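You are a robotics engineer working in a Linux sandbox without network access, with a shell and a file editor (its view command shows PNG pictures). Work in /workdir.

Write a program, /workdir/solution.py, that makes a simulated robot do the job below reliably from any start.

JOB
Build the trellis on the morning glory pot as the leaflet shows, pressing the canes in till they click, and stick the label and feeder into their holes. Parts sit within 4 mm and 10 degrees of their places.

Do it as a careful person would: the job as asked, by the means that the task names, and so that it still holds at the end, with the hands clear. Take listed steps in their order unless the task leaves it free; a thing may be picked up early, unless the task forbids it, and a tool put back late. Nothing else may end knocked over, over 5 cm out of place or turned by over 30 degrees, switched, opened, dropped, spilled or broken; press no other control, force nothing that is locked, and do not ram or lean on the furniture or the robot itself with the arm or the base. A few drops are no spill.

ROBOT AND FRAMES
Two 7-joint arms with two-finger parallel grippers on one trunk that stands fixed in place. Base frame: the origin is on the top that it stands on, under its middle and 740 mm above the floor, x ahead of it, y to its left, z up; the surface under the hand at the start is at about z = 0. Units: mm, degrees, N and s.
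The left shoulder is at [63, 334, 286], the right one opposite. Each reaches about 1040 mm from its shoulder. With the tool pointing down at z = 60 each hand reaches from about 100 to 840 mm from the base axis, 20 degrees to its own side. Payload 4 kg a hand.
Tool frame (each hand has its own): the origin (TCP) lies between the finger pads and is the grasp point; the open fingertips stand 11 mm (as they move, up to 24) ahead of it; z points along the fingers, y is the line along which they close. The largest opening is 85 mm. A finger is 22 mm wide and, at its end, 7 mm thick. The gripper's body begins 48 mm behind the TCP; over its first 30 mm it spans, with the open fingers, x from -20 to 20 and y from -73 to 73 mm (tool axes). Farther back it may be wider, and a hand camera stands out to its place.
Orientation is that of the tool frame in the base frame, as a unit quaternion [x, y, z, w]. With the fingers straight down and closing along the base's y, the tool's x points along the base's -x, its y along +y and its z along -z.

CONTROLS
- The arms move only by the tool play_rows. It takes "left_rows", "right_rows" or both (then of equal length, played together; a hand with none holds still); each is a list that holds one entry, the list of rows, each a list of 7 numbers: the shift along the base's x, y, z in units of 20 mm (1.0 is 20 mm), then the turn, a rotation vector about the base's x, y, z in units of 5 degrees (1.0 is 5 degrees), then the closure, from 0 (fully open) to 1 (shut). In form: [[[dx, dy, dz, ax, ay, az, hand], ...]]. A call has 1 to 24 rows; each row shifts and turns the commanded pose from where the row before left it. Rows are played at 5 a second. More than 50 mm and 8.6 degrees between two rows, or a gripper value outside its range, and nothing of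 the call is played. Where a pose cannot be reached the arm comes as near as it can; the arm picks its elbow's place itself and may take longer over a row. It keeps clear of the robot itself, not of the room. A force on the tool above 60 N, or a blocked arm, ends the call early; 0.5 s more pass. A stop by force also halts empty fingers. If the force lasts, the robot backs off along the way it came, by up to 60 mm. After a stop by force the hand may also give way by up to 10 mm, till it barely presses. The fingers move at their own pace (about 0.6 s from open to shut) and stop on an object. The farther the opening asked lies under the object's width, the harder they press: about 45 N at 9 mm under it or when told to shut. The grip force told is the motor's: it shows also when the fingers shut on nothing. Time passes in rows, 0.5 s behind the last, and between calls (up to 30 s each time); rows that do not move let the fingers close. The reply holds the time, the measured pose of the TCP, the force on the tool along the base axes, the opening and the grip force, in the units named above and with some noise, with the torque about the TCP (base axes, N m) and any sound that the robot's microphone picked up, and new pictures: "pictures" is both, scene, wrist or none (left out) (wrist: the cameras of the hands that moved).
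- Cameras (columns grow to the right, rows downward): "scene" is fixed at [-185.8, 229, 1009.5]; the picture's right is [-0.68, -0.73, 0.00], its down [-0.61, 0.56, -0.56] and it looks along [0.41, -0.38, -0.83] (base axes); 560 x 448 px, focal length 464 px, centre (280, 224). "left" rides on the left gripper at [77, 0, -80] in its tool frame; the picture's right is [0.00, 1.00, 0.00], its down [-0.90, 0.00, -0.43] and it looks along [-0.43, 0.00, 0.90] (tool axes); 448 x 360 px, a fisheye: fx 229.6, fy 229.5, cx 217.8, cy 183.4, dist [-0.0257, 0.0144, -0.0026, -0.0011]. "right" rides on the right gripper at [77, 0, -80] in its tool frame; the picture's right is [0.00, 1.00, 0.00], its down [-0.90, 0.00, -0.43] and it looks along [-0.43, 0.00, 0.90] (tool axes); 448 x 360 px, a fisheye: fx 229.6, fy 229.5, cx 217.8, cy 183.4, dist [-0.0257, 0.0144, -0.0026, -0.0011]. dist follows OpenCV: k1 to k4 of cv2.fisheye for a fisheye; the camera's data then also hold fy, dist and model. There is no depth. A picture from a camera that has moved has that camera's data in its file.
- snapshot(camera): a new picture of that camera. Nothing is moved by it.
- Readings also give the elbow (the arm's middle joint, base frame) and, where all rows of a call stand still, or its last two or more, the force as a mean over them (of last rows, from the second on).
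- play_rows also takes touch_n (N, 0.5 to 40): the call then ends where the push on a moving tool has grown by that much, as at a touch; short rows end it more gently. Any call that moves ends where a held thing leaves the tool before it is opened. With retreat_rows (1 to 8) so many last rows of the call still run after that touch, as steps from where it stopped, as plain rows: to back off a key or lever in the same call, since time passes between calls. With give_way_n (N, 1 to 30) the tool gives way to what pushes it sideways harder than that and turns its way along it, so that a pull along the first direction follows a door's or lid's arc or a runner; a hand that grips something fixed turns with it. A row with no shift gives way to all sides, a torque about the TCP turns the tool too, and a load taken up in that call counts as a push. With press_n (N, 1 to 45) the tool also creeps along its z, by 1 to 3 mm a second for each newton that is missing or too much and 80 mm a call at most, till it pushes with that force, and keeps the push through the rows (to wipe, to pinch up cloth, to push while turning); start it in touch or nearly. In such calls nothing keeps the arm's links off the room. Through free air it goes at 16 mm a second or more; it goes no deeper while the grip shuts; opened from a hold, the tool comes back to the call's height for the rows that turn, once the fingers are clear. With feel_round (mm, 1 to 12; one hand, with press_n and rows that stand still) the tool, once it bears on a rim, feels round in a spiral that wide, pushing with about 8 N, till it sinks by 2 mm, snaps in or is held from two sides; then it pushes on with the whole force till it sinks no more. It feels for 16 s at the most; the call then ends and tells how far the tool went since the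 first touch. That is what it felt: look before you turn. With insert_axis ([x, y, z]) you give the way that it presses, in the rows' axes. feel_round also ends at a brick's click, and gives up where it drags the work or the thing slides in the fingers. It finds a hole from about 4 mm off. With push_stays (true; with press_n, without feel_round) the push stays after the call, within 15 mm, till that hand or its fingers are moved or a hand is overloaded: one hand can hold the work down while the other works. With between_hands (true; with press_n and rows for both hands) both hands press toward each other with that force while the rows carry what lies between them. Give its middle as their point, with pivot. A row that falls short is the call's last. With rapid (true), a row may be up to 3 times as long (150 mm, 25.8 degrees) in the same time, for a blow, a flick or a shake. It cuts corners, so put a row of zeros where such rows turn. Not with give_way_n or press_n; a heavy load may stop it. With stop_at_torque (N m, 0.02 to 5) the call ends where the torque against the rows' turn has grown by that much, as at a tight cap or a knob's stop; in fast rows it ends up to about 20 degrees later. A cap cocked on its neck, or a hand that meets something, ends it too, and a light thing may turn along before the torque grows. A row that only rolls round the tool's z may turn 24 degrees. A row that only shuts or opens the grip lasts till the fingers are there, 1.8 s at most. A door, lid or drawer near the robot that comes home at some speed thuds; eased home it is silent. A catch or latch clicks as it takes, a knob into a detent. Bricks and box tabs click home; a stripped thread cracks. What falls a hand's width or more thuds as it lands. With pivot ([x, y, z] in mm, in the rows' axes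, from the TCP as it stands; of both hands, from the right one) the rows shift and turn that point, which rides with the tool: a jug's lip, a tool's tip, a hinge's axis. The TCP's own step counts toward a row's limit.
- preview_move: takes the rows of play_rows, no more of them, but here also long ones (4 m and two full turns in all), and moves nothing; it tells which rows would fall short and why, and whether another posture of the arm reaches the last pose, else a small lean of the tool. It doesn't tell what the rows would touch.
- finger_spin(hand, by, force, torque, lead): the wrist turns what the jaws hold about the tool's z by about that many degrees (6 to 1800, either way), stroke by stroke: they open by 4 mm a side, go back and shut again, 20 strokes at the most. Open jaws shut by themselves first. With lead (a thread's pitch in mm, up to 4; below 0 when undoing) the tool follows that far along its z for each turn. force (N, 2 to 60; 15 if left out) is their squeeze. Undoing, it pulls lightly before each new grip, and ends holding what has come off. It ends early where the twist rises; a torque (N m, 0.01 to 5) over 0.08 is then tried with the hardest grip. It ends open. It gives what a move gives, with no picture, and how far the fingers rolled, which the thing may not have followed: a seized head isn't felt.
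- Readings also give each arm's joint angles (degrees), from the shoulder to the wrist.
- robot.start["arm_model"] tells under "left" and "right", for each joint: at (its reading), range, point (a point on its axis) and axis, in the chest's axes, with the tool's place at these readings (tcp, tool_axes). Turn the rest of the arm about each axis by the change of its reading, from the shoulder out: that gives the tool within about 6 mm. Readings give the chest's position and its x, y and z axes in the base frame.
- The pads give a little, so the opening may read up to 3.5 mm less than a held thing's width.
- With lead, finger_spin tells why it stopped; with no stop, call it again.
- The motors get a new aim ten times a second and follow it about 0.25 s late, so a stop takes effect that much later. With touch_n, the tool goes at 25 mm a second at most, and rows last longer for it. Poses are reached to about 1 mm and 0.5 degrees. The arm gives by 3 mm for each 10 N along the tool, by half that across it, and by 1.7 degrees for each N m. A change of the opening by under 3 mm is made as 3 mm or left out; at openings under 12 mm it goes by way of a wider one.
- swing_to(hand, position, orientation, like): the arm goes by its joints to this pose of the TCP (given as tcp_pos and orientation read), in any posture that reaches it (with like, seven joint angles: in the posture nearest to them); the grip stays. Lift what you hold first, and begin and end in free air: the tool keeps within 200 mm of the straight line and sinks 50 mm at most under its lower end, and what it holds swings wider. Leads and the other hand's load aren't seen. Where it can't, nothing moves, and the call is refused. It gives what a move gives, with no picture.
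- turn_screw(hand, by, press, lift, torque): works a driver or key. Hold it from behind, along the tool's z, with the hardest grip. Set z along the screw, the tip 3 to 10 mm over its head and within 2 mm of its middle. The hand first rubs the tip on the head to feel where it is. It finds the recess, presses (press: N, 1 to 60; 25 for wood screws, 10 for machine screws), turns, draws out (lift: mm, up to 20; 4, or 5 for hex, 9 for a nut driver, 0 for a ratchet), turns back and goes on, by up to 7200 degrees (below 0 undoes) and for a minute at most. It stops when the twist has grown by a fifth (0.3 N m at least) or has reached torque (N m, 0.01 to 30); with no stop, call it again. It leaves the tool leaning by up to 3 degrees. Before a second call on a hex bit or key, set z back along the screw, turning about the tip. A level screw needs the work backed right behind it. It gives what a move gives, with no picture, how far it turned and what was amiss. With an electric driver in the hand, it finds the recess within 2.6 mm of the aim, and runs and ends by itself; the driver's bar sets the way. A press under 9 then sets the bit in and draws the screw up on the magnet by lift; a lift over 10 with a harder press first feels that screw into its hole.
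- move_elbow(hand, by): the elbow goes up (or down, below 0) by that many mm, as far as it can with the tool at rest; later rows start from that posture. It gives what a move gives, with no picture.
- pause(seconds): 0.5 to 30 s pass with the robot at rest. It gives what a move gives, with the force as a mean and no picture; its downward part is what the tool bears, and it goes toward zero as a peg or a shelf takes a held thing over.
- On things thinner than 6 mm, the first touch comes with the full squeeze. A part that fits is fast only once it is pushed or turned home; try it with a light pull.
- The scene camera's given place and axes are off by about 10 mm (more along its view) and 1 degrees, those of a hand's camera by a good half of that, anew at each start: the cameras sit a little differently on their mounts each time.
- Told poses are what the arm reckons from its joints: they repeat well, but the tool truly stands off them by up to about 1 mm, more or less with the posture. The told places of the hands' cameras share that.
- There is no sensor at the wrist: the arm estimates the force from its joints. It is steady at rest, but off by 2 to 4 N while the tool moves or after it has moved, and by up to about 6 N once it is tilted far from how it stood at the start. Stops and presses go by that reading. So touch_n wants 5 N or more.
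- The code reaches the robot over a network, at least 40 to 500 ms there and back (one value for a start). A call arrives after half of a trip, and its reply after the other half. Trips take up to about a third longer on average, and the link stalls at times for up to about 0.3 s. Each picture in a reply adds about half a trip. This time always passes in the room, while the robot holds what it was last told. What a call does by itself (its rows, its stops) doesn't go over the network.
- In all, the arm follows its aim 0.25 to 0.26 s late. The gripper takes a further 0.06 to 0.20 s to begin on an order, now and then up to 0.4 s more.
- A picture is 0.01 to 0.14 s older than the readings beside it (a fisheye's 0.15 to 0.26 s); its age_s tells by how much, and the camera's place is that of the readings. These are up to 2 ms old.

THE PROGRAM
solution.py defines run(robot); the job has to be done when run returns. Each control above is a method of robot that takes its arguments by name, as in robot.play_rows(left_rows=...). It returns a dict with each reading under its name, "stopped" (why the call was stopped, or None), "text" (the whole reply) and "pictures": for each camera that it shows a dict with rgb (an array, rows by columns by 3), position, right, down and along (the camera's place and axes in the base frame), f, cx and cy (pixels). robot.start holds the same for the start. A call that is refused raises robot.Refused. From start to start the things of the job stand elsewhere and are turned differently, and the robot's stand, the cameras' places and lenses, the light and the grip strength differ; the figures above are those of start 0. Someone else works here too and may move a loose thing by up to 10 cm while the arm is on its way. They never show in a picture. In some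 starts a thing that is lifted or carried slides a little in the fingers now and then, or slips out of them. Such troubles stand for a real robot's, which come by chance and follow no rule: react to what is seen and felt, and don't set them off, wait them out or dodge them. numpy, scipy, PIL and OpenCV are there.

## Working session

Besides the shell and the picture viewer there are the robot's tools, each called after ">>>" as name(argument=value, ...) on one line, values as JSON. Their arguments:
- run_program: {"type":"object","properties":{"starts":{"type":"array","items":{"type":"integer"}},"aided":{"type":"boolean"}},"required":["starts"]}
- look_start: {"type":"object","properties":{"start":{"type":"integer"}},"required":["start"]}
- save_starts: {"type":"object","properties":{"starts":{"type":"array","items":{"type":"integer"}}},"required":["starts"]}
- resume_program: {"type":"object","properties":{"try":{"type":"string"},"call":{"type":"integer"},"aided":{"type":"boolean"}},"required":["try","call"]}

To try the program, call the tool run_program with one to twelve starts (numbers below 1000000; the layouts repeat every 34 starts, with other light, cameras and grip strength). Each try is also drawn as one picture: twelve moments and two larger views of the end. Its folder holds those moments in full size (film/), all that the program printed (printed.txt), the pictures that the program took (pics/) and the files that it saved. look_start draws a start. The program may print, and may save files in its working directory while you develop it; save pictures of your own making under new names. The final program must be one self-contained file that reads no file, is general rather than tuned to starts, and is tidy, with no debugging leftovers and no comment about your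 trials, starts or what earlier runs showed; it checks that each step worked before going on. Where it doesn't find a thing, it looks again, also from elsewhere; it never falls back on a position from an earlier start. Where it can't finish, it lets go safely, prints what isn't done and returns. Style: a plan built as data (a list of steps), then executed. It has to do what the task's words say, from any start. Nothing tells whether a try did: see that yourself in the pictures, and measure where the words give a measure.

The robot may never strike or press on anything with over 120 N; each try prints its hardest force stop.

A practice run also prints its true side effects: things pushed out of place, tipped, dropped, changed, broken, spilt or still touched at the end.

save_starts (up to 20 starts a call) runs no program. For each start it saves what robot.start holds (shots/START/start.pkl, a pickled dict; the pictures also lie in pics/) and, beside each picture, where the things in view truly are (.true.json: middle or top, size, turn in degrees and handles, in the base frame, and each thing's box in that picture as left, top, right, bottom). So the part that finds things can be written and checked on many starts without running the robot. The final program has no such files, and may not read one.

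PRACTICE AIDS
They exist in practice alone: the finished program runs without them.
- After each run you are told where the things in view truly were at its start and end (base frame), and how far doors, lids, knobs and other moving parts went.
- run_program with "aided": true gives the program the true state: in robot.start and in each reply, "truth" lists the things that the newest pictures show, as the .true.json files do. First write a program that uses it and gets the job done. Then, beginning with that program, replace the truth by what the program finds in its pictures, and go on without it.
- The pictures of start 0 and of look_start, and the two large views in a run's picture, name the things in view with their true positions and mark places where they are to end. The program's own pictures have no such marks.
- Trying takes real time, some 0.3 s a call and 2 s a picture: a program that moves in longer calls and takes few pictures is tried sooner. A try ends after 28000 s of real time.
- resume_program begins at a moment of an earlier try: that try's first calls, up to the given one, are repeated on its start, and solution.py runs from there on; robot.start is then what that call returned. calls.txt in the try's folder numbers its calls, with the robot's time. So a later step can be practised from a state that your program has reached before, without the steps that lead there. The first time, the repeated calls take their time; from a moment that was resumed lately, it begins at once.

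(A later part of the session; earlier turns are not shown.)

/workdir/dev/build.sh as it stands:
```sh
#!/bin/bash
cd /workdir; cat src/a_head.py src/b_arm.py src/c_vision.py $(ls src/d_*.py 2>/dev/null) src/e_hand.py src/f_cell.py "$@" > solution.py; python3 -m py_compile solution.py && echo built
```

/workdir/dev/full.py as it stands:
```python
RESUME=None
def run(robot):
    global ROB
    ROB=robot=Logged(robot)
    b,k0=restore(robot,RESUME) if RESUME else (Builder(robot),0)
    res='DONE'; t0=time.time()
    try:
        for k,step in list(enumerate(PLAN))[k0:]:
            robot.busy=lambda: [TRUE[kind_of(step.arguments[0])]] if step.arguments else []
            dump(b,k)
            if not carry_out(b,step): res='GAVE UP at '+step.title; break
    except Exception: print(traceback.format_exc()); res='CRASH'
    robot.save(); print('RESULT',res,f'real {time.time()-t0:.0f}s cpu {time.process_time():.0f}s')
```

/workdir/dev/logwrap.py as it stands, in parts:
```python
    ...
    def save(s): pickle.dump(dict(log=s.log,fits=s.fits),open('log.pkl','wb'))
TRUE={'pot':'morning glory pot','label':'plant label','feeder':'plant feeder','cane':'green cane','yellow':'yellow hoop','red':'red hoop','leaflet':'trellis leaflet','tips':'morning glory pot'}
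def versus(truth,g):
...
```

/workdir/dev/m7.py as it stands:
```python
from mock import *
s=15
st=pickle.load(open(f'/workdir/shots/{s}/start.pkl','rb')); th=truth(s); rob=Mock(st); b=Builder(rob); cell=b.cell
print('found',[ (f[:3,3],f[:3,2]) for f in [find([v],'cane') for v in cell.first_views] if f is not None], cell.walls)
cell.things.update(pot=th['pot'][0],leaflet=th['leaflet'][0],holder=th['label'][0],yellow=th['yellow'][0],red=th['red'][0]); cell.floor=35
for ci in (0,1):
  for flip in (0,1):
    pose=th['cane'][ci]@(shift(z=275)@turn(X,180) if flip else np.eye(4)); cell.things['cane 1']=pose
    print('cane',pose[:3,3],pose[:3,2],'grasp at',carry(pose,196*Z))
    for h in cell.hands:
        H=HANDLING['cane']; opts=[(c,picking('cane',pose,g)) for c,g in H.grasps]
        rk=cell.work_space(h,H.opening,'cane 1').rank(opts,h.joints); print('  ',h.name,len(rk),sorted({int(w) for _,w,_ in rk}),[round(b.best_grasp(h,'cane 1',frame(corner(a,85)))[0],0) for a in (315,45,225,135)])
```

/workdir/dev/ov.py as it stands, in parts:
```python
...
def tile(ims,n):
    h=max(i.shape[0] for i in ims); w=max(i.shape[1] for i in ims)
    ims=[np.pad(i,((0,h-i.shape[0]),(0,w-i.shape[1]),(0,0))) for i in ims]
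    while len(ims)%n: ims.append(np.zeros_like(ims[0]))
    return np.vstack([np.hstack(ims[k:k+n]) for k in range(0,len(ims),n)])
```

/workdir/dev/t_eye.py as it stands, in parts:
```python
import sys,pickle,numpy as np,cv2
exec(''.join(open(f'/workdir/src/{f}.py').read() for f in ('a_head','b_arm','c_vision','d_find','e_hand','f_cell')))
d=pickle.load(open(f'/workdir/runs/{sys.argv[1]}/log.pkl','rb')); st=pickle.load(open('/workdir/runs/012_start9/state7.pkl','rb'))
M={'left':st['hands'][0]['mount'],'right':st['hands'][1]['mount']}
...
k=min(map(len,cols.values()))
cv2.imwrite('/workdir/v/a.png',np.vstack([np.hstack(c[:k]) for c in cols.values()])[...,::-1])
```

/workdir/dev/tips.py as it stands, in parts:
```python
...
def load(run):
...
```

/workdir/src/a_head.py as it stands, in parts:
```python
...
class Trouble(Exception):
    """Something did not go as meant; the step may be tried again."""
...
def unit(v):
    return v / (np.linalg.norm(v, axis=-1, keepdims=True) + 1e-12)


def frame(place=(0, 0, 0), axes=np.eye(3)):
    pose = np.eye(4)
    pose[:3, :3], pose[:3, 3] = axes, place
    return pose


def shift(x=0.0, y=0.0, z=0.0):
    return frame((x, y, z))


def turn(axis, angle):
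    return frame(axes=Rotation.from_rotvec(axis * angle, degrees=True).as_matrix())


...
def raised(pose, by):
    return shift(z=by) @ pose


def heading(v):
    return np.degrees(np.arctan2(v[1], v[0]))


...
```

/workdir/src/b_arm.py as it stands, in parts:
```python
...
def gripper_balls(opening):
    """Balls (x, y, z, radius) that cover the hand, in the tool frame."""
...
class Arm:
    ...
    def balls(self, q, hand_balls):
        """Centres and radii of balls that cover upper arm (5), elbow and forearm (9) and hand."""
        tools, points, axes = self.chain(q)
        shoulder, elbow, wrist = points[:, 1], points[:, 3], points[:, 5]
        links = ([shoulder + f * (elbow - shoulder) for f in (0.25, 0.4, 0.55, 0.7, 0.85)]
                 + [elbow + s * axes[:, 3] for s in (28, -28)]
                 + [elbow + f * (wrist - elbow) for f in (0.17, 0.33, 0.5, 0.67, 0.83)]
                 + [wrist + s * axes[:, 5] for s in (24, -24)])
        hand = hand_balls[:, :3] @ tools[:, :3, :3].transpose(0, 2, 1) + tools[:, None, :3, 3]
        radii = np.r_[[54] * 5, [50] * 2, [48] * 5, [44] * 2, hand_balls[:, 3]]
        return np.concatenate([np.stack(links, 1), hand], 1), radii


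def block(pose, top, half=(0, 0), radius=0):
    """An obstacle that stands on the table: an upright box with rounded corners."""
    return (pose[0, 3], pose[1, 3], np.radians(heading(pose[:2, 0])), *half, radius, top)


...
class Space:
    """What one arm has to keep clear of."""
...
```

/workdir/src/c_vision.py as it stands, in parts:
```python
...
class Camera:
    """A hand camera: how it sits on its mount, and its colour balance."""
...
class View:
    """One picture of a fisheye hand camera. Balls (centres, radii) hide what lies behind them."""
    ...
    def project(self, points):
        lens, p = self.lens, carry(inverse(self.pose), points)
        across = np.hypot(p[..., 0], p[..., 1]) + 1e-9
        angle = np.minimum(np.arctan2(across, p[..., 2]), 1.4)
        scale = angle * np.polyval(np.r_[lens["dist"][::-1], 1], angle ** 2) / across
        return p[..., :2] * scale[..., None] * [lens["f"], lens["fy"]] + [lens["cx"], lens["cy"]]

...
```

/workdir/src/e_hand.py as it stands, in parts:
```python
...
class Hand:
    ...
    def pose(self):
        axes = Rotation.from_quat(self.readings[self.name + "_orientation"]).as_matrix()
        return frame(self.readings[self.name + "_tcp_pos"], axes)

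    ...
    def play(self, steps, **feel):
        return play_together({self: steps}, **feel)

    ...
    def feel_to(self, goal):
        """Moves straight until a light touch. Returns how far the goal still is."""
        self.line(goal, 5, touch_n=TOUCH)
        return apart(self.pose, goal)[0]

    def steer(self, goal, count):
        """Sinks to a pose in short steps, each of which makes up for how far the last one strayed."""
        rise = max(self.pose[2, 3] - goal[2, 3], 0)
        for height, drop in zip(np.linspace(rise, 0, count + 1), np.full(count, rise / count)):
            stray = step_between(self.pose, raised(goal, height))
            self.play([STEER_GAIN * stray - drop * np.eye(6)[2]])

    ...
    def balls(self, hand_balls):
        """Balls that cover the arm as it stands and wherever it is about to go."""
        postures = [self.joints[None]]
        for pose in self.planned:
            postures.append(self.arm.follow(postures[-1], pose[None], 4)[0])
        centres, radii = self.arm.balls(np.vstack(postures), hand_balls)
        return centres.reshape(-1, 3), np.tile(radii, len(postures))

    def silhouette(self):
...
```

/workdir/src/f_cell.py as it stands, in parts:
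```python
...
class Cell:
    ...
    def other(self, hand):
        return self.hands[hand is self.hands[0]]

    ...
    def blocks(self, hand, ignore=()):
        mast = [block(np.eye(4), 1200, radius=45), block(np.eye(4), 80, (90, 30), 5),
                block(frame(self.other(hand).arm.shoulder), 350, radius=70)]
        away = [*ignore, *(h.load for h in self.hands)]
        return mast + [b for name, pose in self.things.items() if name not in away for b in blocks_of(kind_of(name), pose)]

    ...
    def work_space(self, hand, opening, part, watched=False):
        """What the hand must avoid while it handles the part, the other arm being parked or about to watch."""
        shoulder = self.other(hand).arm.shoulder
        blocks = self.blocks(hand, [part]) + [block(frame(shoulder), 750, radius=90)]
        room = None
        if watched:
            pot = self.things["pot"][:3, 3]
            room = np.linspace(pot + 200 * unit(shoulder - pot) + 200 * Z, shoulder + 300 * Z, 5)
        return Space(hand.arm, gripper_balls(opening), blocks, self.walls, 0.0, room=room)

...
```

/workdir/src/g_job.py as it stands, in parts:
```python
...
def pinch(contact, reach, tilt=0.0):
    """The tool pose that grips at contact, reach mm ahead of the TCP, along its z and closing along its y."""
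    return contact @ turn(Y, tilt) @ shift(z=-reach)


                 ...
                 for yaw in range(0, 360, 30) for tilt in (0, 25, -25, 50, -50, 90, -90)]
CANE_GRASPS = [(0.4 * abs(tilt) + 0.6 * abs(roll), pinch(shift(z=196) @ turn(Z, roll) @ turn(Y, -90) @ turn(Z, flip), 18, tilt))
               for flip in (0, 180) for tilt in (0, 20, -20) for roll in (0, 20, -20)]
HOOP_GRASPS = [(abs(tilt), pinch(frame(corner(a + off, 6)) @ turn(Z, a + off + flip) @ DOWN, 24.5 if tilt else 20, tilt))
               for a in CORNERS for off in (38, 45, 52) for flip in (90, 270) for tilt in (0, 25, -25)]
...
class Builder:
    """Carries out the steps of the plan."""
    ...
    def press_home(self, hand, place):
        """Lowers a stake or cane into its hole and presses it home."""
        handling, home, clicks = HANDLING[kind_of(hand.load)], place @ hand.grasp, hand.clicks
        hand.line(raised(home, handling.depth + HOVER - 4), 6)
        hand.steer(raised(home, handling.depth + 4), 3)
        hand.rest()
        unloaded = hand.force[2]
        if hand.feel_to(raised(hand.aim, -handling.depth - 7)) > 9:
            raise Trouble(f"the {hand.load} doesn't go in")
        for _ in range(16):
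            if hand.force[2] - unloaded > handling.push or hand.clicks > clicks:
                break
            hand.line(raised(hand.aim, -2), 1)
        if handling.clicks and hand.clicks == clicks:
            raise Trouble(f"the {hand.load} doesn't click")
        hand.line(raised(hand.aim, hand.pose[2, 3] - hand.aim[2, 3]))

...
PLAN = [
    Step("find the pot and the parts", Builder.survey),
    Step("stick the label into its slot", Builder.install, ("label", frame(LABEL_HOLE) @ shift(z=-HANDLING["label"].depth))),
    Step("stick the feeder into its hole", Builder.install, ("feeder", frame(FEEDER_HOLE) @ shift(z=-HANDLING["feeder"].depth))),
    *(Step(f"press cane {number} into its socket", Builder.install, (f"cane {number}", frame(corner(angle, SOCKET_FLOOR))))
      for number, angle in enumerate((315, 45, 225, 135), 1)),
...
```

View /workdir/shots/15/pics/000_scene.png

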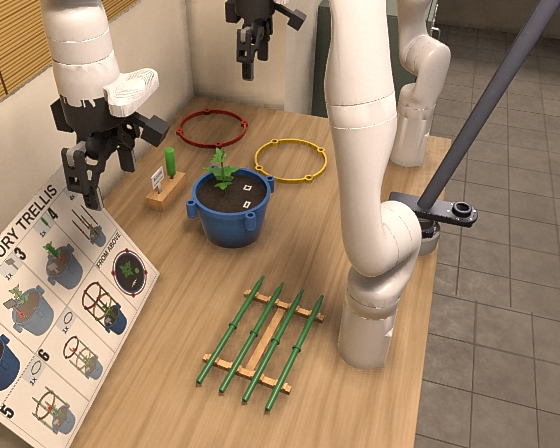

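```bash
cd /workdir && grep -h "label" runs/012_start*/printed.txt runs/008_start5/printed.txt | cut -c1-200 | head -24; cat > dev/t_lab.py <<'EOF'
import sys,pickle,numpy as np,cv2
exec(''.join(open(f'/workdir/src/{f}.py').read() for f in ('a_head','b_arm','c_vision','d_find','e_hand','f_cell')))
d=pickle.load(open(f'/workdir/runs/{sys.argv[1]}/log.pkl','rb')); ims=[]
for n,cam,lens,T in d['log']:
    t=[a for a in T or [] if a['name']=='plant label']
    if not t: continue
    v=View(lens,Camera(),(np.array([[0,0,-999.]]),np.array([1.]))); p=np.array(t[0]['centre'])+[0,0,25]
    dd=np.linalg.norm(p-v.pose[:3,3]); e=unit(v.pose[:3,3]-p)
    if dd>330 or abs(e[0])<0.45: continue
    r=unit(np.cross(Z,e)); u=np.cross(e,r)
    g=np.stack(np.meshgrid(np.arange(-40,40,0.4),np.arange(40,-40,-0.4)),-1)
    im=cv2.remap(np.clip(v.rgb,0,255).astype('u1'),v.project(p+g[...,:1]*r+g[...,1:]*u).astype('f4'),None,cv2.INTER_CUBIC)
    cv2.putText(im,f'{n} az{heading(e):.0f}',(4,14),0,0.5,(255,0,0),1); ims.append(im)
ims=(ims+[ims[0]*0]*12)[:12]
cv2.imwrite('/workdir/v/a.png',np.vstack([np.hstack(ims[:6]),np.hstack(ims[6:])])[...,::-1])
EOF
python3 dev/t_lab.py 012_start6
```

```text
=== step 1 at call 41: stick the label into its slot
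  fit2 refine label sup 0.96 v107 moved [-1.27 -0.06  0.12 -0.03  0.26 -0.57] at [528.19 -93.65  50.52] err [-0.81 -1.65 -0.48] yaw -16.8/-107.0 tilt 0.2/0
  fit30 measure label sup 0.66 v142 moved [ 0.34 43.5   7.96 24.48  0.1  -0.23] at [363.23 113.04 164.26] err [0.23 0.04 1.26] yaw -0.3/-90.0 tilt 0.7/0
  fit40 seated label sup 1.00 v45 moved [-0.38 -0.3   1.44  0.08 -0.87  0.2 ] at [361.93 109.04 116.53] err [-0.07 -0.96  1.53] yaw 0.2/-90.0 tilt 0.9/0
  MOVED plant label [360.0, 108.0, 115.0] -90.0 -> [362.0, 82.0, 117.0] -88.0 4
  MOVED plant label [364.0, 83.0, 118.0] -89.0 -> [363.0, 87.0, 118.0] -90.0 6
  MOVED plant label [363.0, 87.0, 118.0] -90.0 -> [356.0, 94.0, 115.0] -101.0 1
=== step 1 at call 42: stick the label into its slot
  fit2 refine label sup 0.79 v95 moved [-0.93 -0.09  0.13  0.09 -0.35  0.14] at [ 571.13 -292.01   49.38] err [ 0.13 -1.01 -1.62] yaw 16.4/-74.0 tilt 0.8/0
  fit5 measure label sup 0.63 v149 moved [-1.12 -4.99  2.81 -4.05  0.32  0.29] at [ 362.61 -190.9   165.38] err [-0.39  0.1   1.38] yaw 0.1/-90.0 tilt 0.5/0
  fit40 seated label sup 1.00 v45 moved [ 0.48 -0.3   2.97  0.62 -1.83  0.28] at [ 361.71 -191.16  117.63] err [-1.29 -1.16  2.63] yaw 0.3/-91.0 tilt 1.9/0
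=== step 1 at call 40: stick the label into its slot
stick the label into its slot: no hand can both pick and fit the label
  fit2 refine label sup 0.89 v100 moved [-1.96 -0.34  0.23  0.07  0.37  0.03] at [ 483.24 -557.14   50.58] err [ 0.24 -0.14 -0.42] yaw 12.9/-77.0 tilt 0.2/0
  fit13 measure label sup 0.58 v101 moved [-1.71 10.1  -3.5   0.02  0.25  0.08] at [ 361.58 -389.33  164.87] err [-1.42  0.67  1.87] yaw 0.0/-90.0 tilt 0.4/0
stick the label into its slot: the label doesn't go in
  fit42 measure label sup 0.54 v98 moved [ 0.17  5.74  0.81  4.08 -0.06  0.05] at [ 362.32 -389.3   163.03] err [-1.68  0.7   2.03] yaw -0.2/-90.0 tilt 0.1/0
  fit77 seated label sup 0.93 v40 moved [ 1.   -0.56 -0.97  0.46  0.58 -1.56] at [ 363.41 -390.5   113.87] err [-0.59 -0.5  -1.13] yaw -1.7/-91.0 tilt 0.7/0
=== step 1 at call 41: stick the label into its slot
  fit2 refine label n2 sup 0.70 v90 moved [-0.99  0.04  0.01 -0.09  0.06  0.27] at [528.24 -93.2   50.19] err [-0.76 -1.2  -0.81] yaw -17.3/-107.0 tilt 0.4/0
  fit4 measure label n3 sup 0.65 v142 moved [ 0.29  0.9   0.81 -0.04 -0.14  0.22] at [363.77 111.37 164.07] err [-0.23 -0.63  1.07] yaw 0.0/-90.0 tilt 0.1/0
  fit5 measure label n3 sup 0.66 v142 moved [ 0.3  -4.45  0.98 -4.01 -0.16  0.22] at [363.76 111.37 164.14] err [-0.24 -0.63  1.14] yaw 0.0/-90.0 tilt 0.1/0
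  fit6 measure label n3 sup 0.65 v141 moved [ 0.27  6.26  1.14  3.95 -0.15  0.23] at [363.77 111.37 164.13] err [-0.23 -0.63  1.13] yaw 0.0/-90.0 tilt 0.1/0
  fit7 measure label n3 sup 0.66 v142 moved [  0.32 -11.08   1.57  -8.95  -0.16   0.22] at [363.77 111.39 164.1 ] err [-0.23 -0.61  1.1 ] yaw 0.0/-90.0 tilt 0.1/0
```

View /workdir/v/a.png

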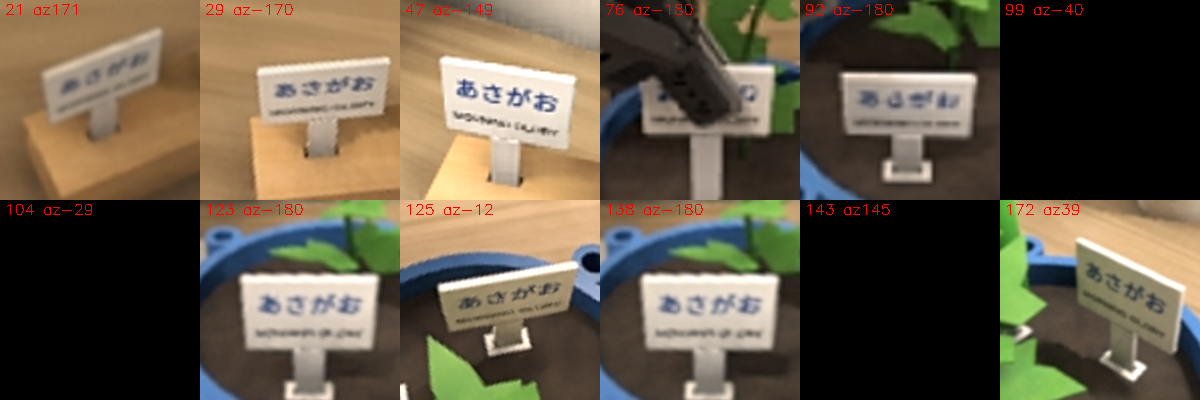

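```bash
cd /workdir && python3 - <<'EOF'
p='src/f_cell.py'; s=open(p).read()
s=s.replace("block(frame(self.other(hand).arm.shoulder), 350, radius=70)]","block(frame(self.other(hand).arm.shoulder), 350, radius=52)]")
s=s.replace('''        blocks = self.blocks(hand, [part]) + [block(frame(shoulder), 750, radius=90)]
        room = None
''','''        other_arm, room = (shoulder + np.outer(range(0, 450, 60), Z), np.full(8, 78)), None
''').replace("return Space(hand.arm, gripper_balls(opening), blocks, self.walls, 0.0, room=room)","return Space(hand.arm, gripper_balls(opening), self.blocks(hand, [part]), self.walls, 0.0, other_arm, room)")
open(p,'w').write(s)
p='src/b_arm.py'; s=open(p).read()
s=s.replace("cover upper arm (5), elbow","cover upper arm (5), elbow").replace("for f in (0.25, 0.4, 0.55, 0.7, 0.85)]","for f in (0.25, 0.4, 0.55, 0.7, 0.85)]")
open(p,'w').write(s)
p='src/e_hand.py'; s=open(p).read()
s=s.replace('''        return centres.reshape(-1, 3), np.tile(radii, len(postures))
''','''        return np.vstack([*centres, self.arm.shoulder]), np.r_[np.tile(radii, len(postures)), 72]
''')
s=s.replace('''    def steer(self, goal, count):''','''    def feel_round(self):
        """Feels for the hole with a part that bears on its rim."""
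        self.play([np.zeros(6)] * 2, press_n=9, feel_round=3, insert_axis=[0, 0, -1])
        self.aim = self.pose

    def steer(self, goal, count):''')
open(p,'w').write(s)
p='src/g_job.py'; s=open(p).read()
old=s[s.index("CANE_GRASPS = "):s.index("HOOP_GRASPS = ")]
new='''CANE_GRASPS = [(0.4 * (abs(tilt) + abs(height - 196)) + 0.6 * abs(roll),
                pinch(shift(z=height) @ turn(Z, roll) @ turn(Y, -90) @ turn(Z, flip), 18, tilt))
               for height in (196, 232, 164) for flip in (0, 180) for tilt in (0, 20, -20, 40, -40) for roll in (0, 20, -20)]
'''
s=s.replace(old,new)
s=s.replace('''        if hand.feel_to(raised(hand.aim, -handling.depth - 7)) > 9:
            raise Trouble(f"the {hand.load} doesn't go in")
''','''        bottom = raised(hand.aim, -handling.depth - 7)
        if hand.feel_to(bottom) > 9:
            hand.feel_round()
            if hand.clicks == clicks and hand.feel_to(raised(hand.aim, bottom[2, 3] - hand.aim[2, 3])) > 9:
                raise Trouble(f"the {hand.load} doesn't go in")
''')
open(p,'w').write(s)
EOF
cat > dev/x2.py <<'EOF'
_ph=Builder.press_home
OFF={'label':(2.0,0.5),'feeder':(-1.5,2.0),'cane 1':(1.8,-1.5),'cane 2':(-2.5,0.5)}
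Builder.press_home=lambda s,h,place:_ph(s,h,shift(*OFF[h.load])@place)
PLAN[5:]=[]
RESUME='/workdir/runs/012_start6/state1.pkl'
EOF
dev/build.sh src/g_job.py dev/logwrap.py dev/full.py dev/x2.py; grep "=== step" runs/012_start6/printed.txt; grep -c . runs/012_start6/calls.txt; sed -n 40,44p runs/012_start6/calls.txt; cd dev; export OMP_NUM_THREADS=1 OPENBLAS_NUM_THREADS=1; python3 m7.py
```

```text
built
=== step 0 at call 0: find the pot and the parts
=== step 1 at call 42: stick the label into its slot
=== step 2 at call 92: stick the feeder into its hole
=== step 3 at call 138: press cane 1 into its socket
=== step 4 at call 192: press cane 2 into its socket
=== step 5 at call 243: press cane 3 into its socket
=== step 6 at call 304: press cane 4 into its socket
=== step 7 at call 357: slide the yellow hoop down to the collars
439
40 96.1 s swing_to
41 97.2 s pause
42 97.3 s snapshot
43 115.3 s swing_to
44 120.0 s swing_to
found [(array([315.5, 498.1,  13. ]), array([-0.1, -1. , -0. ])), (array([317.6, 506.3,  21.1]), array([-0.1, -1. , -0. ]))] (np.float64(745.0), np.float64(-480.0))
cane [188.4 511.7  16.5] [-0.1 -1.   0. ] grasp at [167.9 316.8  16.5]
   left 95 [11, 14, 26, 29, 44, 56, 71, 89] [np.float64(90.0), np.float64(90.0), np.float64(115.0), np.float64(93.0)]
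   right 224 [8, 12, 14, 20, 26, 32, 36, 38, 42, 44, 47, 50, 54, 56, 74, 86] [np.float64(53.0), np.float64(52.0), np.float64(53.0), np.float64(84.0)]
cane [159.6 238.3  16.5] [ 0.1  1.  -0. ] grasp at [180.1 433.2  16.5]
   left 617 [7, 12, 13, 14, 19, 24, 25, 26, 36, 37, 42, 43, 44, 48, 49, 54, 55, 56, 67, 72, 73, 74, 79, 84, 85, 86] [np.float64(44.0), np.float64(44.0), np.float64(71.0), np.float64(47.0)]
   right 166 [4, 10, 22, 28, 34, 40, 52, 58, 64, 70, 82, 88] [np.float64(84.0), np.float64(52.0), np.float64(71.0), np.float64(87.0)]
cane [230.4 506.7  16.5] [-0.1 -1.   0. ] grasp at [209.9 311.8  16.5]
   left 314 [5, 8, 11, 14, 20, 23, 26, 29, 38, 41, 42, 44, 50, 54, 56, 59, 65, 69, 71, 74, 83, 86, 87, 89] [np.float64(63.0), np.float64(63.0), np.float64(87.0), np.float64(66.0)]
   right 527 [2, 6, 8, 12, 13, 14, 17, 18, 20, 24, 26, 30, 32, 36, 37, 38, 42, 43, 44, 45, 47, 48, 50, 54, 56, 62, 66, 68, 72, 73, 74, 77, 78, 80, 84, 86] [np.float64(37.0), np.float64(33.0), np.float64(37.0), np.float64(69.0)]
cane [201.6 233.3  16.5] [ 0.1  1.  -0. ] grasp at [222.1 428.2  16.5]
   left 739 [1, 6, 7, 12, 13, 14, 16, 18, 19, 24, 25, 26, 31, 36, 37, 42, 43, 44, 46, 48, 49, 54, 55, 56, 61, 67, 72, 73, 74, 76, 79, 84, 85, 86] [np.float64(41.0), np.float64(41.0), np.float64(68.0), np.float64(44.0)]
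   right 259 [4, 9, 10, 22, 27, 28, 33, 39, 40, 57, 58, 63, 64, 69, 70, 81, 82, 87, 88] [np.float64(84.0), np.float64(52.0), np.float64(71.0), np.float64(87.0)]
```

```bash
cd /workdir; wc -l src/*.py; cat src/g_job.py
```

```text
   92 src/a_head.py
  257 src/b_arm.py
  308 src/c_vision.py
  111 src/d_find.py
  128 src/e_hand.py
  220 src/f_cell.py
  440 src/g_job.py
 1556 total
# ---------------------------------------------------------------- how each part is handled

GATE, HOVER, LIFT, NEAR = 50.0, 18.0, 120.0, 50.0   # heights above the mouth (two) and above the grasp (two)
PRESS_OPENING, ATTEMPTS = 40.0, 6
PRESS_ROUNDS = ((0, 24), (1.5, 24), (2.5, 32), (3.5, 40))   # circle that eases a stuck hoop, force on each hand


@dataclass(frozen=True)
class Handling:
    grasps: list        # (cost, tool pose in the part's frame)
    opening: float      # of the fingers before they grip
    thickness: float    # between the fingers
    turns: list         # (cost, angle) by which the fitted part may be turned
    depth: float        # how far it travels from first meeting its place
    push: float = 0.0   # force that takes it home
    clicks: bool = False

    @property
    def release(self):
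        return self.thickness + 12


def pinch(contact, reach, tilt=0.0):
    """The tool pose that grips at contact, reach mm ahead of the TCP, along its z and closing along its y."""
    return contact @ turn(Y, tilt) @ shift(z=-reach)


DOWN = turn(Y, 180)
LABEL_GRASPS = ([(0.3 * abs(tilt), pinch(shift(z=LABEL_LENGTH - 10) @ turn(Z, yaw) @ DOWN, 14, tilt))
                 for yaw in (90, 270) for tilt in range(-45, 46, 15)])
FEEDER_GRASPS = [(0.3 * abs(tilt), pinch(shift(z=FEEDER_LENGTH - 16) @ turn(Z, yaw) @ DOWN, 15 if abs(tilt) > 60 else 10, tilt))
                 for yaw in range(0, 360, 30) for tilt in (0, 25, -25, 50, -50, 90, -90)]
CANE_GRASPS = [(0.4 * (abs(tilt) + abs(height - 196)) + 0.6 * abs(roll),
                pinch(shift(z=height) @ turn(Z, roll) @ turn(Y, -90) @ turn(Z, flip), 18, tilt))
               for height in (196, 232, 164) for flip in (0, 180) for tilt in (0, 20, -20, 40, -40) for roll in (0, 20, -20)]
HOOP_GRASPS = [(abs(tilt), pinch(frame(corner(a + off, 6)) @ turn(Z, a + off + flip) @ DOWN, 24.5 if tilt else 20, tilt))
               for a in CORNERS for off in (38, 45, 52) for flip in (90, 270) for tilt in (0, 25, -25)]
QUARTERS = [(0, a) for a in range(0, 360, 90)]

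HANDLING = {
    "label": Handling(LABEL_GRASPS, 24, 3, [(0, 0), (30, 180)], 30, push=12),
    "feeder": Handling(FEEDER_GRASPS, 44, 22, [(0, a) for a in range(0, 360, 15)], 30, push=12),
    "cane": Handling(CANE_GRASPS, 28, 10, [(0, a) for a in range(0, 360, 15)], RIM_TOP - SOCKET_FLOOR, 40, clicks=True),
    "yellow": Handling(HOOP_GRASPS, 24, 6, QUARTERS, 17),
    "red": Handling(HOOP_GRASPS, 24, 6, QUARTERS, 8),
}

# Ways in which a part may have slid between the pads, in the tool frame; the likeliest first.
SLIDES = [shift(x, 0, 15 + z) @ turn(Y, tilt) @ shift(z=-15)
          for x, z in ((0, 0), (10, 0), (-10, 0), (0, 8)) for tilt in (0, 4, -4, 9, -9, 16, -16, 25, -25)]


def picking(kind, pose, grasp):
    return [raised(pose @ grasp, LIFT), pose @ grasp]


def fitting(kind, seat, grasp):
    """The tool's poses: over the seat, with the part home, and drawn back."""
    home, depth = seat @ grasp, HANDLING[kind].depth
    return [raised(home, depth + GATE), home, home @ shift(z=-70)]


def fitting_options(kind, seat, grasp):
    return [(cost, fitting(kind, seat @ turn(Z, angle), grasp)) for cost, angle in HANDLING[kind].turns]


def pressing(azimuth, slant, flip):
    """The tool pose, in a hoop's frame, at which the foremost edges of both fingers rest on the hoop."""
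    return (turn(Z, azimuth) @ shift(91, 0, HOOP_HEIGHT) @ turn(Y, 180 + slant)
            @ shift(11 * np.sign(slant), 0, -22.5) @ turn(Z, flip))


# ---------------------------------------------------------------- the job

class Builder:
    """Carries out the steps of the plan."""

    def __init__(self, robot):
        self.cell, self.last_seen = Cell(robot), {}

    def survey(self):
        """Finds the tall things, calibrates both cameras, then finds the parts."""
        cell, ahead = self.cell, np.array([400.0, 0, 0])
        views = list(cell.first_views)
        for name in ("pot", "leaflet"):
            if name not in cell.things and not cell.spot(name, views):
                cell.search(name, ahead)
        cell.floor = ABOVE_SMALL_PARTS
        for hand in reversed(cell.by_distance(cell.things["pot"][:3, 3])):
            if not hand.camera.calibrated:
                views += cell.calibrate(hand)
        cell.measure_table(cell.first_views)
        cell.spot("leaflet", cell.first_views)
        for kind in HANDLING:
            if not cell.spot(kind, cell.first_views) and not cell.spot(kind, views[2:]):
                cell.search(kind, cell.things["pot"][:3, 3])
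            self.last_seen[kind] = middle(kind, cell.things[kind])
        del cell.things["cane"]
        cell.things["holder"], cell.floor = cell.things["label"], ABOVE_FLAT_PARTS

    def install(self, name, seat):
        """Fetches a part, unless a hand has it, fits it to its seat on the pot and checks the result."""
        hand = next((hand for hand in self.cell.hands if hand.load == name), None) or self.fetch(name, seat)
        place = self.present(hand, seat)
        (self.thread if name in HOOPS else self.press_home)(hand, place)
        self.let_go(hand, hand.planned[-1])
        if name not in HOOPS:
            self.check_seated(self.cell.other(hand), name, place)

    # ------------------------------------------------ fetching

    def sight(self, name):
        """Finds the loose part and returns a close picture of it, taken from its side."""
        cell, kind = self.cell, kind_of(name)
        for _ in range(3):
            target = self.last_seen[kind]
            face = cell.things[name][:3, 0] if kind == "label" and name in cell.things else None
            for hand in cell.by_distance(target):
                try:
                    cell.park(cell.other(hand))
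                    view = cell.look_at(hand, target, (270, 320, 380) if kind in HOOPS + ("cane",) else (200, 250, 320),
                                        (55, 45, 68, 80), [target + 10 * Z], seen=name,
                                        dislike=lambda way: 0 if face is None else 80 * (1 - abs(way @ face)))
                except Trouble:
                    continue
                if cell.spot(name, [view], fallen=True):
                    self.last_seen[kind] = middle(kind, cell.things[name])
                    return view
                break
            cell.things.pop(name, None)
            cell.search(name, target, fallen=True)
            self.last_seen[kind] = middle(kind, cell.things[name])
        raise Trouble(f"the {name} can't be seen from close by")

    def best_grasp(self, hand, name, seat):
        """The cost of the grasp that serves this hand best both to pick the part and to fit it, and that grasp."""
        cell, kind = self.cell, kind_of(name)
        handling, picks, best = HANDLING[kind], {}, (np.inf, None)
        options = [(cost, picking(kind, cell.things[name], grasp)) for cost, grasp in handling.grasps]
        for cost, which, _ in cell.work_space(hand, handling.opening, name).rank(options, hand.joints):
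            picks.setdefault(which, cost)
        space = cell.work_space(hand, handling.release, name, True)
        for which, cost in list(picks.items())[:24]:
            grasp = handling.grasps[which][1]
            fits = cost < best[0] and space.rank(fitting_options(kind, cell.things["pot"] @ seat, grasp), hand.joints, 2)
            if fits and cost + fits[0][0] < best[0]:
                best = cost + fits[0][0], grasp
        return best

    def reach_over(self, name, seat):
        """Brings the better placed hand over the part; returns it and its grasp."""
        cell, kind = self.cell, kind_of(name)
        opening = HANDLING[kind].opening
        choices = [(*self.best_grasp(hand, name, seat), hand) for hand in cell.hands]
        for _, grasp, hand in sorted(choices, key=lambda choice: choice[0]):
            if grasp is not None:
                with suppress(NoWay):
                    cell.park(cell.other(hand))
                    hand.open_to(opening)
                    way = [(0, picking(kind, cell.things[name], grasp))]
                    cell.travel(hand, cell.work_space(hand, opening, name).rank(way, hand.joints))
                    return hand, grasp
        raise Trouble(f"no hand can both pick and fit the {name}")

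    def fetch(self, name, seat):
        cell, kind = self.cell, kind_of(name)
        side_view, pose = self.sight(name), cell.things[name]
        hand, grasp = self.reach_over(name, seat)
        if hand.feel_to(raised(pose @ grasp, NEAR)) > 3:
            raise Trouble(f"something is in the way to the {name}")
        part = refine([side_view, cell.look(hand)], kind, pose, 5, 3 if kind == "cane" else 0.3)
        if part.support < 0.5 or (apart(part.pose, pose) > (12, 8)).any():
            raise Trouble(f"the {name} is not as it was seen")
        hand.line(raised(part.pose @ grasp, NEAR - 15), 10)
        short = hand.feel_to(part.pose @ grasp)
        if short > 4:
            raise Trouble(f"the fingers don't get round the {name}")
        hand.open_to(0)
        hand.load, hand.grasp = name, inverse(part.pose) @ hand.pose
        self.check_grip(hand)
        hand.line(raised(hand.aim, 40), 8)
        hand.line(raised(hand.aim, LIFT - 40))
        self.check_grip(hand)
        return hand

    @staticmethod
    def holds(hand):
        thickness = HANDLING[kind_of(hand.load)].thickness
        return max(thickness - 3.5, 1.2) < hand.width < thickness + 4

    def check_grip(self, hand):
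        if not self.holds(hand):
            raise Trouble(f"the {hand.load} is not between the fingers")

    # ------------------------------------------------ fitting

    def present(self, hand, seat):
        """Holds the part over its seat, measures both with the other hand, and returns the seat's pose."""
        cell, kind = self.cell, kind_of(hand.load)
        handling, watcher = HANDLING[kind], cell.other(hand)
        cell.park(watcher)
        options = fitting_options(kind, cell.things["pot"] @ seat, hand.grasp)
        which = cell.travel(hand, cell.work_space(hand, handling.release, hand.load, True).rank(options, hand.joints, 2))
        self.check_grip(hand)
        seat = seat @ turn(Z, handling.turns[which][1])
        hand.planned = options[which][1][1:]
        if hand.feel_to(raised(hand.planned[0], handling.depth + HOVER)) > 3:
            raise Trouble(f"the {hand.load} touches too early")
        foot = (hand.pose @ inverse(hand.grasp))[:3, 3]
        watcher.open_to(FULL_OPENING)
        if kind in HOOPS:
            views = cell.look_round(watcher, foot - 15 * Z, 2, 55, (230, 270, 320, 380), (40, 30, 55, 20))
        else:
            views = cell.look_round(watcher, foot + 10 * Z, 2, 65, (170, 210, 260, 320), (35, 25, 50), [foot + 3 * Z, foot + 40 * Z])
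        self.check_grip(hand)
        if hand.pose[2, 2] < -0.7:
            views.append(cell.look(hand))
        place = self.measure(hand, views) @ seat
        if (apart(place @ hand.grasp, hand.planned[0]) > (20, 6)).any():
            raise Trouble(f"the {hand.load} or the pot has shifted")
        return place

    def measure(self, hand, views):
        """Finds how the part really sits in the hand; returns the pot's pose as these views show it."""
        cell, kind = self.cell, kind_of(hand.load)
        base, = fit(views, [Guess("pot", cell.things["pot"], (15, 15, 1, 0, 0, 8))], stray=1.5)
        if base.support < 0.5 and kind not in HOOPS:
            if not cell.spot("pot", views):
                cell.search("pot", cell.things["pot"][:3, 3])
            raise Trouble("the pot has moved")
        cell.set_pot(base.pose)
        best = None
        for slide in SLIDES:
            guesses = [Guess("tips", cell.things["pot"], (4, 4, 2, 0, 0, 2)) if kind in HOOPS else replace(base),
                       Guess(kind, hand.pose @ slide @ inverse(hand.grasp), (8, 8, 8, 5, 5, 4 if kind in HOOPS + ("label",) else 0))]
            fit(views, guesses, 6, stray=1.0)
            if best is None or guesses[1].votes > best[1].votes:
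                best = guesses
            if best[1].support > 0.75:
                break
        note("measure", best)
        if min(guess.support for guess in best) < 0.45:
            raise Trouble(f"the {hand.load} can't be made out in the hand")
        hand.grasp = inverse(best[1].pose) @ hand.pose
        return best[0].pose

    def press_home(self, hand, place):
        """Lowers a stake or cane into its hole and presses it home."""
        handling, home, clicks = HANDLING[kind_of(hand.load)], place @ hand.grasp, hand.clicks
        hand.line(raised(home, handling.depth + HOVER - 4), 6)
        hand.steer(raised(home, handling.depth + 4), 3)
        hand.rest()
        unloaded = hand.force[2]
        bottom = raised(hand.aim, -handling.depth - 7)
        if hand.feel_to(bottom) > 9:
            hand.feel_round()
            if hand.clicks == clicks and hand.feel_to(raised(hand.aim, bottom[2, 3] - hand.aim[2, 3])) > 9:
                raise Trouble(f"the {hand.load} doesn't go in")
        for _ in range(16):
            if hand.force[2] - unloaded > handling.push or hand.clicks > clicks:
                break
            hand.line(raised(hand.aim, -2), 1)
        if handling.clicks and hand.clicks == clicks:
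            raise Trouble(f"the {hand.load} doesn't click")
        hand.line(raised(hand.aim, hand.pose[2, 3] - hand.aim[2, 3]))

    def thread(self, hand, place):
        """Lowers a hoop's eyes over the tips of the canes."""
        kind, home = hand.load, place @ hand.grasp
        depth = HANDLING[kind].depth
        hand.line(raised(home, depth + HOVER - 4), 6)
        hand.steer(raised(home, depth + 3), 4)
        note("steered", (hand, raised(home, depth + 3)))
        hand.feel_to(raised(hand.aim, -depth - 3))
        hoop = self.hoop_on_canes(kind, hand.pose @ inverse(hand.grasp), list(map(self.cell.look, self.cell.hands)))
        if hoop is None:
            raise Trouble(f"the {kind} hoop's eyes are not over the tips")
        hand.grasp = inverse(hoop) @ hand.pose

    def hoop_on_canes(self, kind, pose, views):
        """The hoop's pose if the views show a cane in each of its eyes."""
        tips, hoop = fit(views, [Guess("tips", self.cell.things["pot"], (4, 4, 1, 0, 0, 2)),
                                 Guess(kind, pose, (4, 4, 8, 3, 3, 2))], 5, stray=0.7)
        eyes = carry(inverse(tips.pose) @ hoop.pose, [corner(a, 0) for a in CORNERS])
        note("eyes", (tips, hoop, np.c_[np.abs(eyes[:, :2]) - corner(45, 0)[:2], eyes[:, 2] - CANE_TOP]))
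        aside = np.linalg.norm(np.abs(eyes[:, :2]) - corner(45, 0)[:2], axis=1)
        return hoop.pose if hoop.support > 0.45 and aside.max() < 4.5 and eyes[:, 2].max() < CANE_TOP else None

    def push_down(self, name, height):
        """Pushes a threaded hoop down to that height with both hands, for it jams when it tilts."""
        cell, hoop = self.cell, self.cell.things[name]
        place = shift(*hoop[:2, 3], height) @ turn(Z, heading(hoop[:2, 0]))
        rise = max(carry(hoop, corner(a, 0))[2] for a in CORNERS) - height
        homes = self.flank(name, place, CANE_TOP + 15 - height)
        for hand, home in homes.items():
            hand.feel_to(raised(home, rise + 6))
        cell.hands[0].rest()
        unloaded = np.array([hand.force[2] for hand in homes])
        for radius, limit in PRESS_ROUNDS:
            if radius:
                self.ease(homes, place, radius)
            reached = self.bear_down(homes, unloaded, limit)
            if reached < 3:
                break
        play_together({hand: [np.eye(6)[2] * 10] * 4 for hand in homes}, touch_n=30)
        cell.things[name] = raised(place, max(reached, 0))
        if reached > 3:
            raise Trouble(f"the {name} hoop jams")
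        self.check_seated(cell.hands[1], name, place)

    def flank(self, name, place, height):
        """Brings the hands over opposite sides of a hoop; returns their poses with the hoop at its place."""
        cell, pairs = self.cell, []
        spaces = {hand: cell.work_space(hand, PRESS_OPENING, name) for hand in cell.hands}
        for side, off in itertools.product(range(0, 360, 90), (0, 15, -15)):
            ways = []
            for (hand, space), azimuth in zip(spaces.items(), (side + off, side + off + 180)):
                stances = [(0.15 * slant, place @ pressing(azimuth, slant, flip)) for slant in range(0, 76, 15) for flip in (0, 180)]
                ranked = space.rank([(cost, [raised(home, height), home]) for cost, home in stances], hand.joints, 2)
                ways.append([(cost, stances[which][1], q, hand.arm.balls(q[None], space.hand_balls)) for cost, which, q in ranked[:20]])
            gaps = [(ball_gap(*left[3], *right[3])[0], left, right) for left, right in itertools.product(*ways)]
            rated = [(abs(off) + left[0] + right[0] + max(50 - gap, 0), left, right) for gap, left, right in gaps if gap > 20]
            pairs += sorted(rated, key=lambda pair: pair[0])[:1]
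        note("pairs", [(round(p[0]), [round(angle_between(w[1][:3, 2], -Z)) for w in p[1:]]) for p in sorted(pairs, key=lambda pair: pair[0])])
        for _, *ways in sorted(pairs, key=lambda pair: pair[0]):
            with suppress(NoWay):
                cell.park(cell.hands[1])
                for hand, (cost, _, q, _) in zip(cell.hands, ways):
                    hand.open_to(PRESS_OPENING)
                    cell.travel(hand, [(cost, 0, q)])
                return {hand: way[1] for hand, way in zip(cell.hands, ways)}
        raise Trouble(f"the hands can't get at both sides of the {name} hoop")

    @staticmethod
    def bear_down(homes, unloaded, limit):
        """Sinks both hands at one level until they bear firmly at their homes or are stuck; returns how high they are."""
        level = np.inf
        for _ in range(90):
            before, level = level, np.mean([hand.pose[2, 3] - home[2, 3] for hand, home in homes.items()])
            pushes = [hand.force[2] for hand in homes] - unloaded
            note("bear", ([hand.pose[2, 3] - home[2, 3] for hand, home in homes.items()], pushes))
            if pushes.max() > limit or (level < 1 and before - level < 0.7 and pushes.min() > 10) or level < -6:
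                break
            drop = 8 if level > 10 and before - level > 1.5 else 3
            play_together({hand: [STEER_GAIN * step_between(hand.pose, raised(home, level - drop)) / 2] * 2
                           for hand, home in homes.items()})
        return level

    @staticmethod
    def ease(hands, place, radius):
        """Takes nearly all load off a hoop and moves it round in circles, with a little twist."""
        play_together({hand: [step_between(hand.aim, raised(hand.pose, -2.5))] for hand in hands})
        phases = np.linspace(0, 720, 24)
        sizes = radius * np.minimum(np.minimum(phases, phases[::-1]) / 90, 1)
        moves = [place @ frame(size * direction(phase, 0)) @ turn(Z, 0.3 * size * np.sin(np.radians(1.5 * phase))) @ inverse(place)
                 for phase, size in zip(phases, sizes)]
        play_together({hand: [step_between(a @ hand.aim, b @ hand.aim) for a, b in zip(moves, moves[1:])] for hand in hands})

    def let_go(self, hand, away):
        name = hand.load
        self.cell.things[name] = hand.pose @ inverse(hand.grasp)
        hand.open_to(HANDLING[kind_of(name)].release)
        hand.load, hand.planned, hand.free_height = None, [], 0.0
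        hand.line(hand.aim @ shift(z=-np.linalg.norm(away[:3, 3] - hand.aim[:3, 3])), 15)

    def check_seated(self, watcher, name, place):
        """Looks, if need be from several sides, whether the part stands in its place."""
        cell, kind = self.cell, kind_of(name)
        views = [cell.look(watcher)]
        for _ in range(3):
            part, = fit(views[-1:], [Guess(kind, place, (1, 1, 8, 3, 3, 2), 0 if kind in HOOPS else RIM_TOP + 2)], 4)
            note("seated", [part])
            if part.support > 0.5 and (apart(part.pose, place) < (4, 8)).all():
                cell.seats[name] = inverse(cell.things["pot"]) @ place
                return cell.set_pot(cell.things["pot"])
            cell.park(cell.other(watcher))
            views += cell.look_round(watcher, middle(kind, place), 1, 50, (260, 320, 380), (35, 50, 25), earlier=views)
        raise Trouble(f"the {name} doesn't sit in its place")

    # ------------------------------------------------ ending

    def recover(self):
        """Backs out of whatever went wrong; a hand that has lost its part opens."""
        for hand in self.cell.hands:
            hand.planned = []
            hand.rest()
            if hand.load and not self.holds(hand):
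                self.cell.things.pop(hand.load, None)
                self.last_seen[kind_of(hand.load)] = hand.pose[:3, 3] * [1, 1, 0]
                hand.open_to(HANDLING[kind_of(hand.load)].opening)
                hand.load = None
            if hand.free_height > hand.pose[2, 3] + 3:
                hand.line(raised(hand.aim, hand.free_height - hand.aim[2, 3]), 8)

    def withdraw(self):
        for hand in self.cell.hands:
            self.cell.park(hand)


@dataclass(frozen=True)
class Step:
    title: str
    action: object
    arguments: tuple = ()


PLAN = [
    Step("find the pot and the parts", Builder.survey),
    Step("stick the label into its slot", Builder.install, ("label", frame(LABEL_HOLE) @ shift(z=-HANDLING["label"].depth))),
    Step("stick the feeder into its hole", Builder.install, ("feeder", frame(FEEDER_HOLE) @ shift(z=-HANDLING["feeder"].depth))),
    *(Step(f"press cane {number} into its socket", Builder.install, (f"cane {number}", frame(corner(angle, SOCKET_FLOOR))))
      for number, angle in enumerate((315, 45, 225, 135), 1)),
    Step("thread the yellow hoop on the canes", Builder.install, ("yellow", shift(z=CANE_TOP - HANDLING["yellow"].depth))),
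    Step("push the yellow hoop down to the collars", Builder.push_down, ("yellow", SOCKET_FLOOR + CANE_COLLAR)),
    Step("thread the red hoop on the tips", Builder.install, ("red", shift(z=CANE_TOP - HANDLING["red"].depth))),
    Step("push the red hoop down to the shoulders", Builder.push_down, ("red", SOCKET_FLOOR + CANE_SHOULDER)),
    Step("take the hands clear", Builder.withdraw),
]


def carry_out(builder, step):
    """Tries a step until it has worked; tells whether it has."""
    for _ in range(ATTEMPTS):
        try:
            step.action(builder, *step.arguments)
            return True
        except Trouble as trouble:
            print(f"{step.title}: {trouble}")
            with suppress(Trouble):
                builder.recover()
    return False


def run(robot):
    builder = Builder(robot)
    for number, step in enumerate(PLAN):
        if not carry_out(builder, step):
            print("Not done: " + "; ".join(left.title for left in PLAN[number:]) + ".")
            return
    print("The trellis is built.")
```

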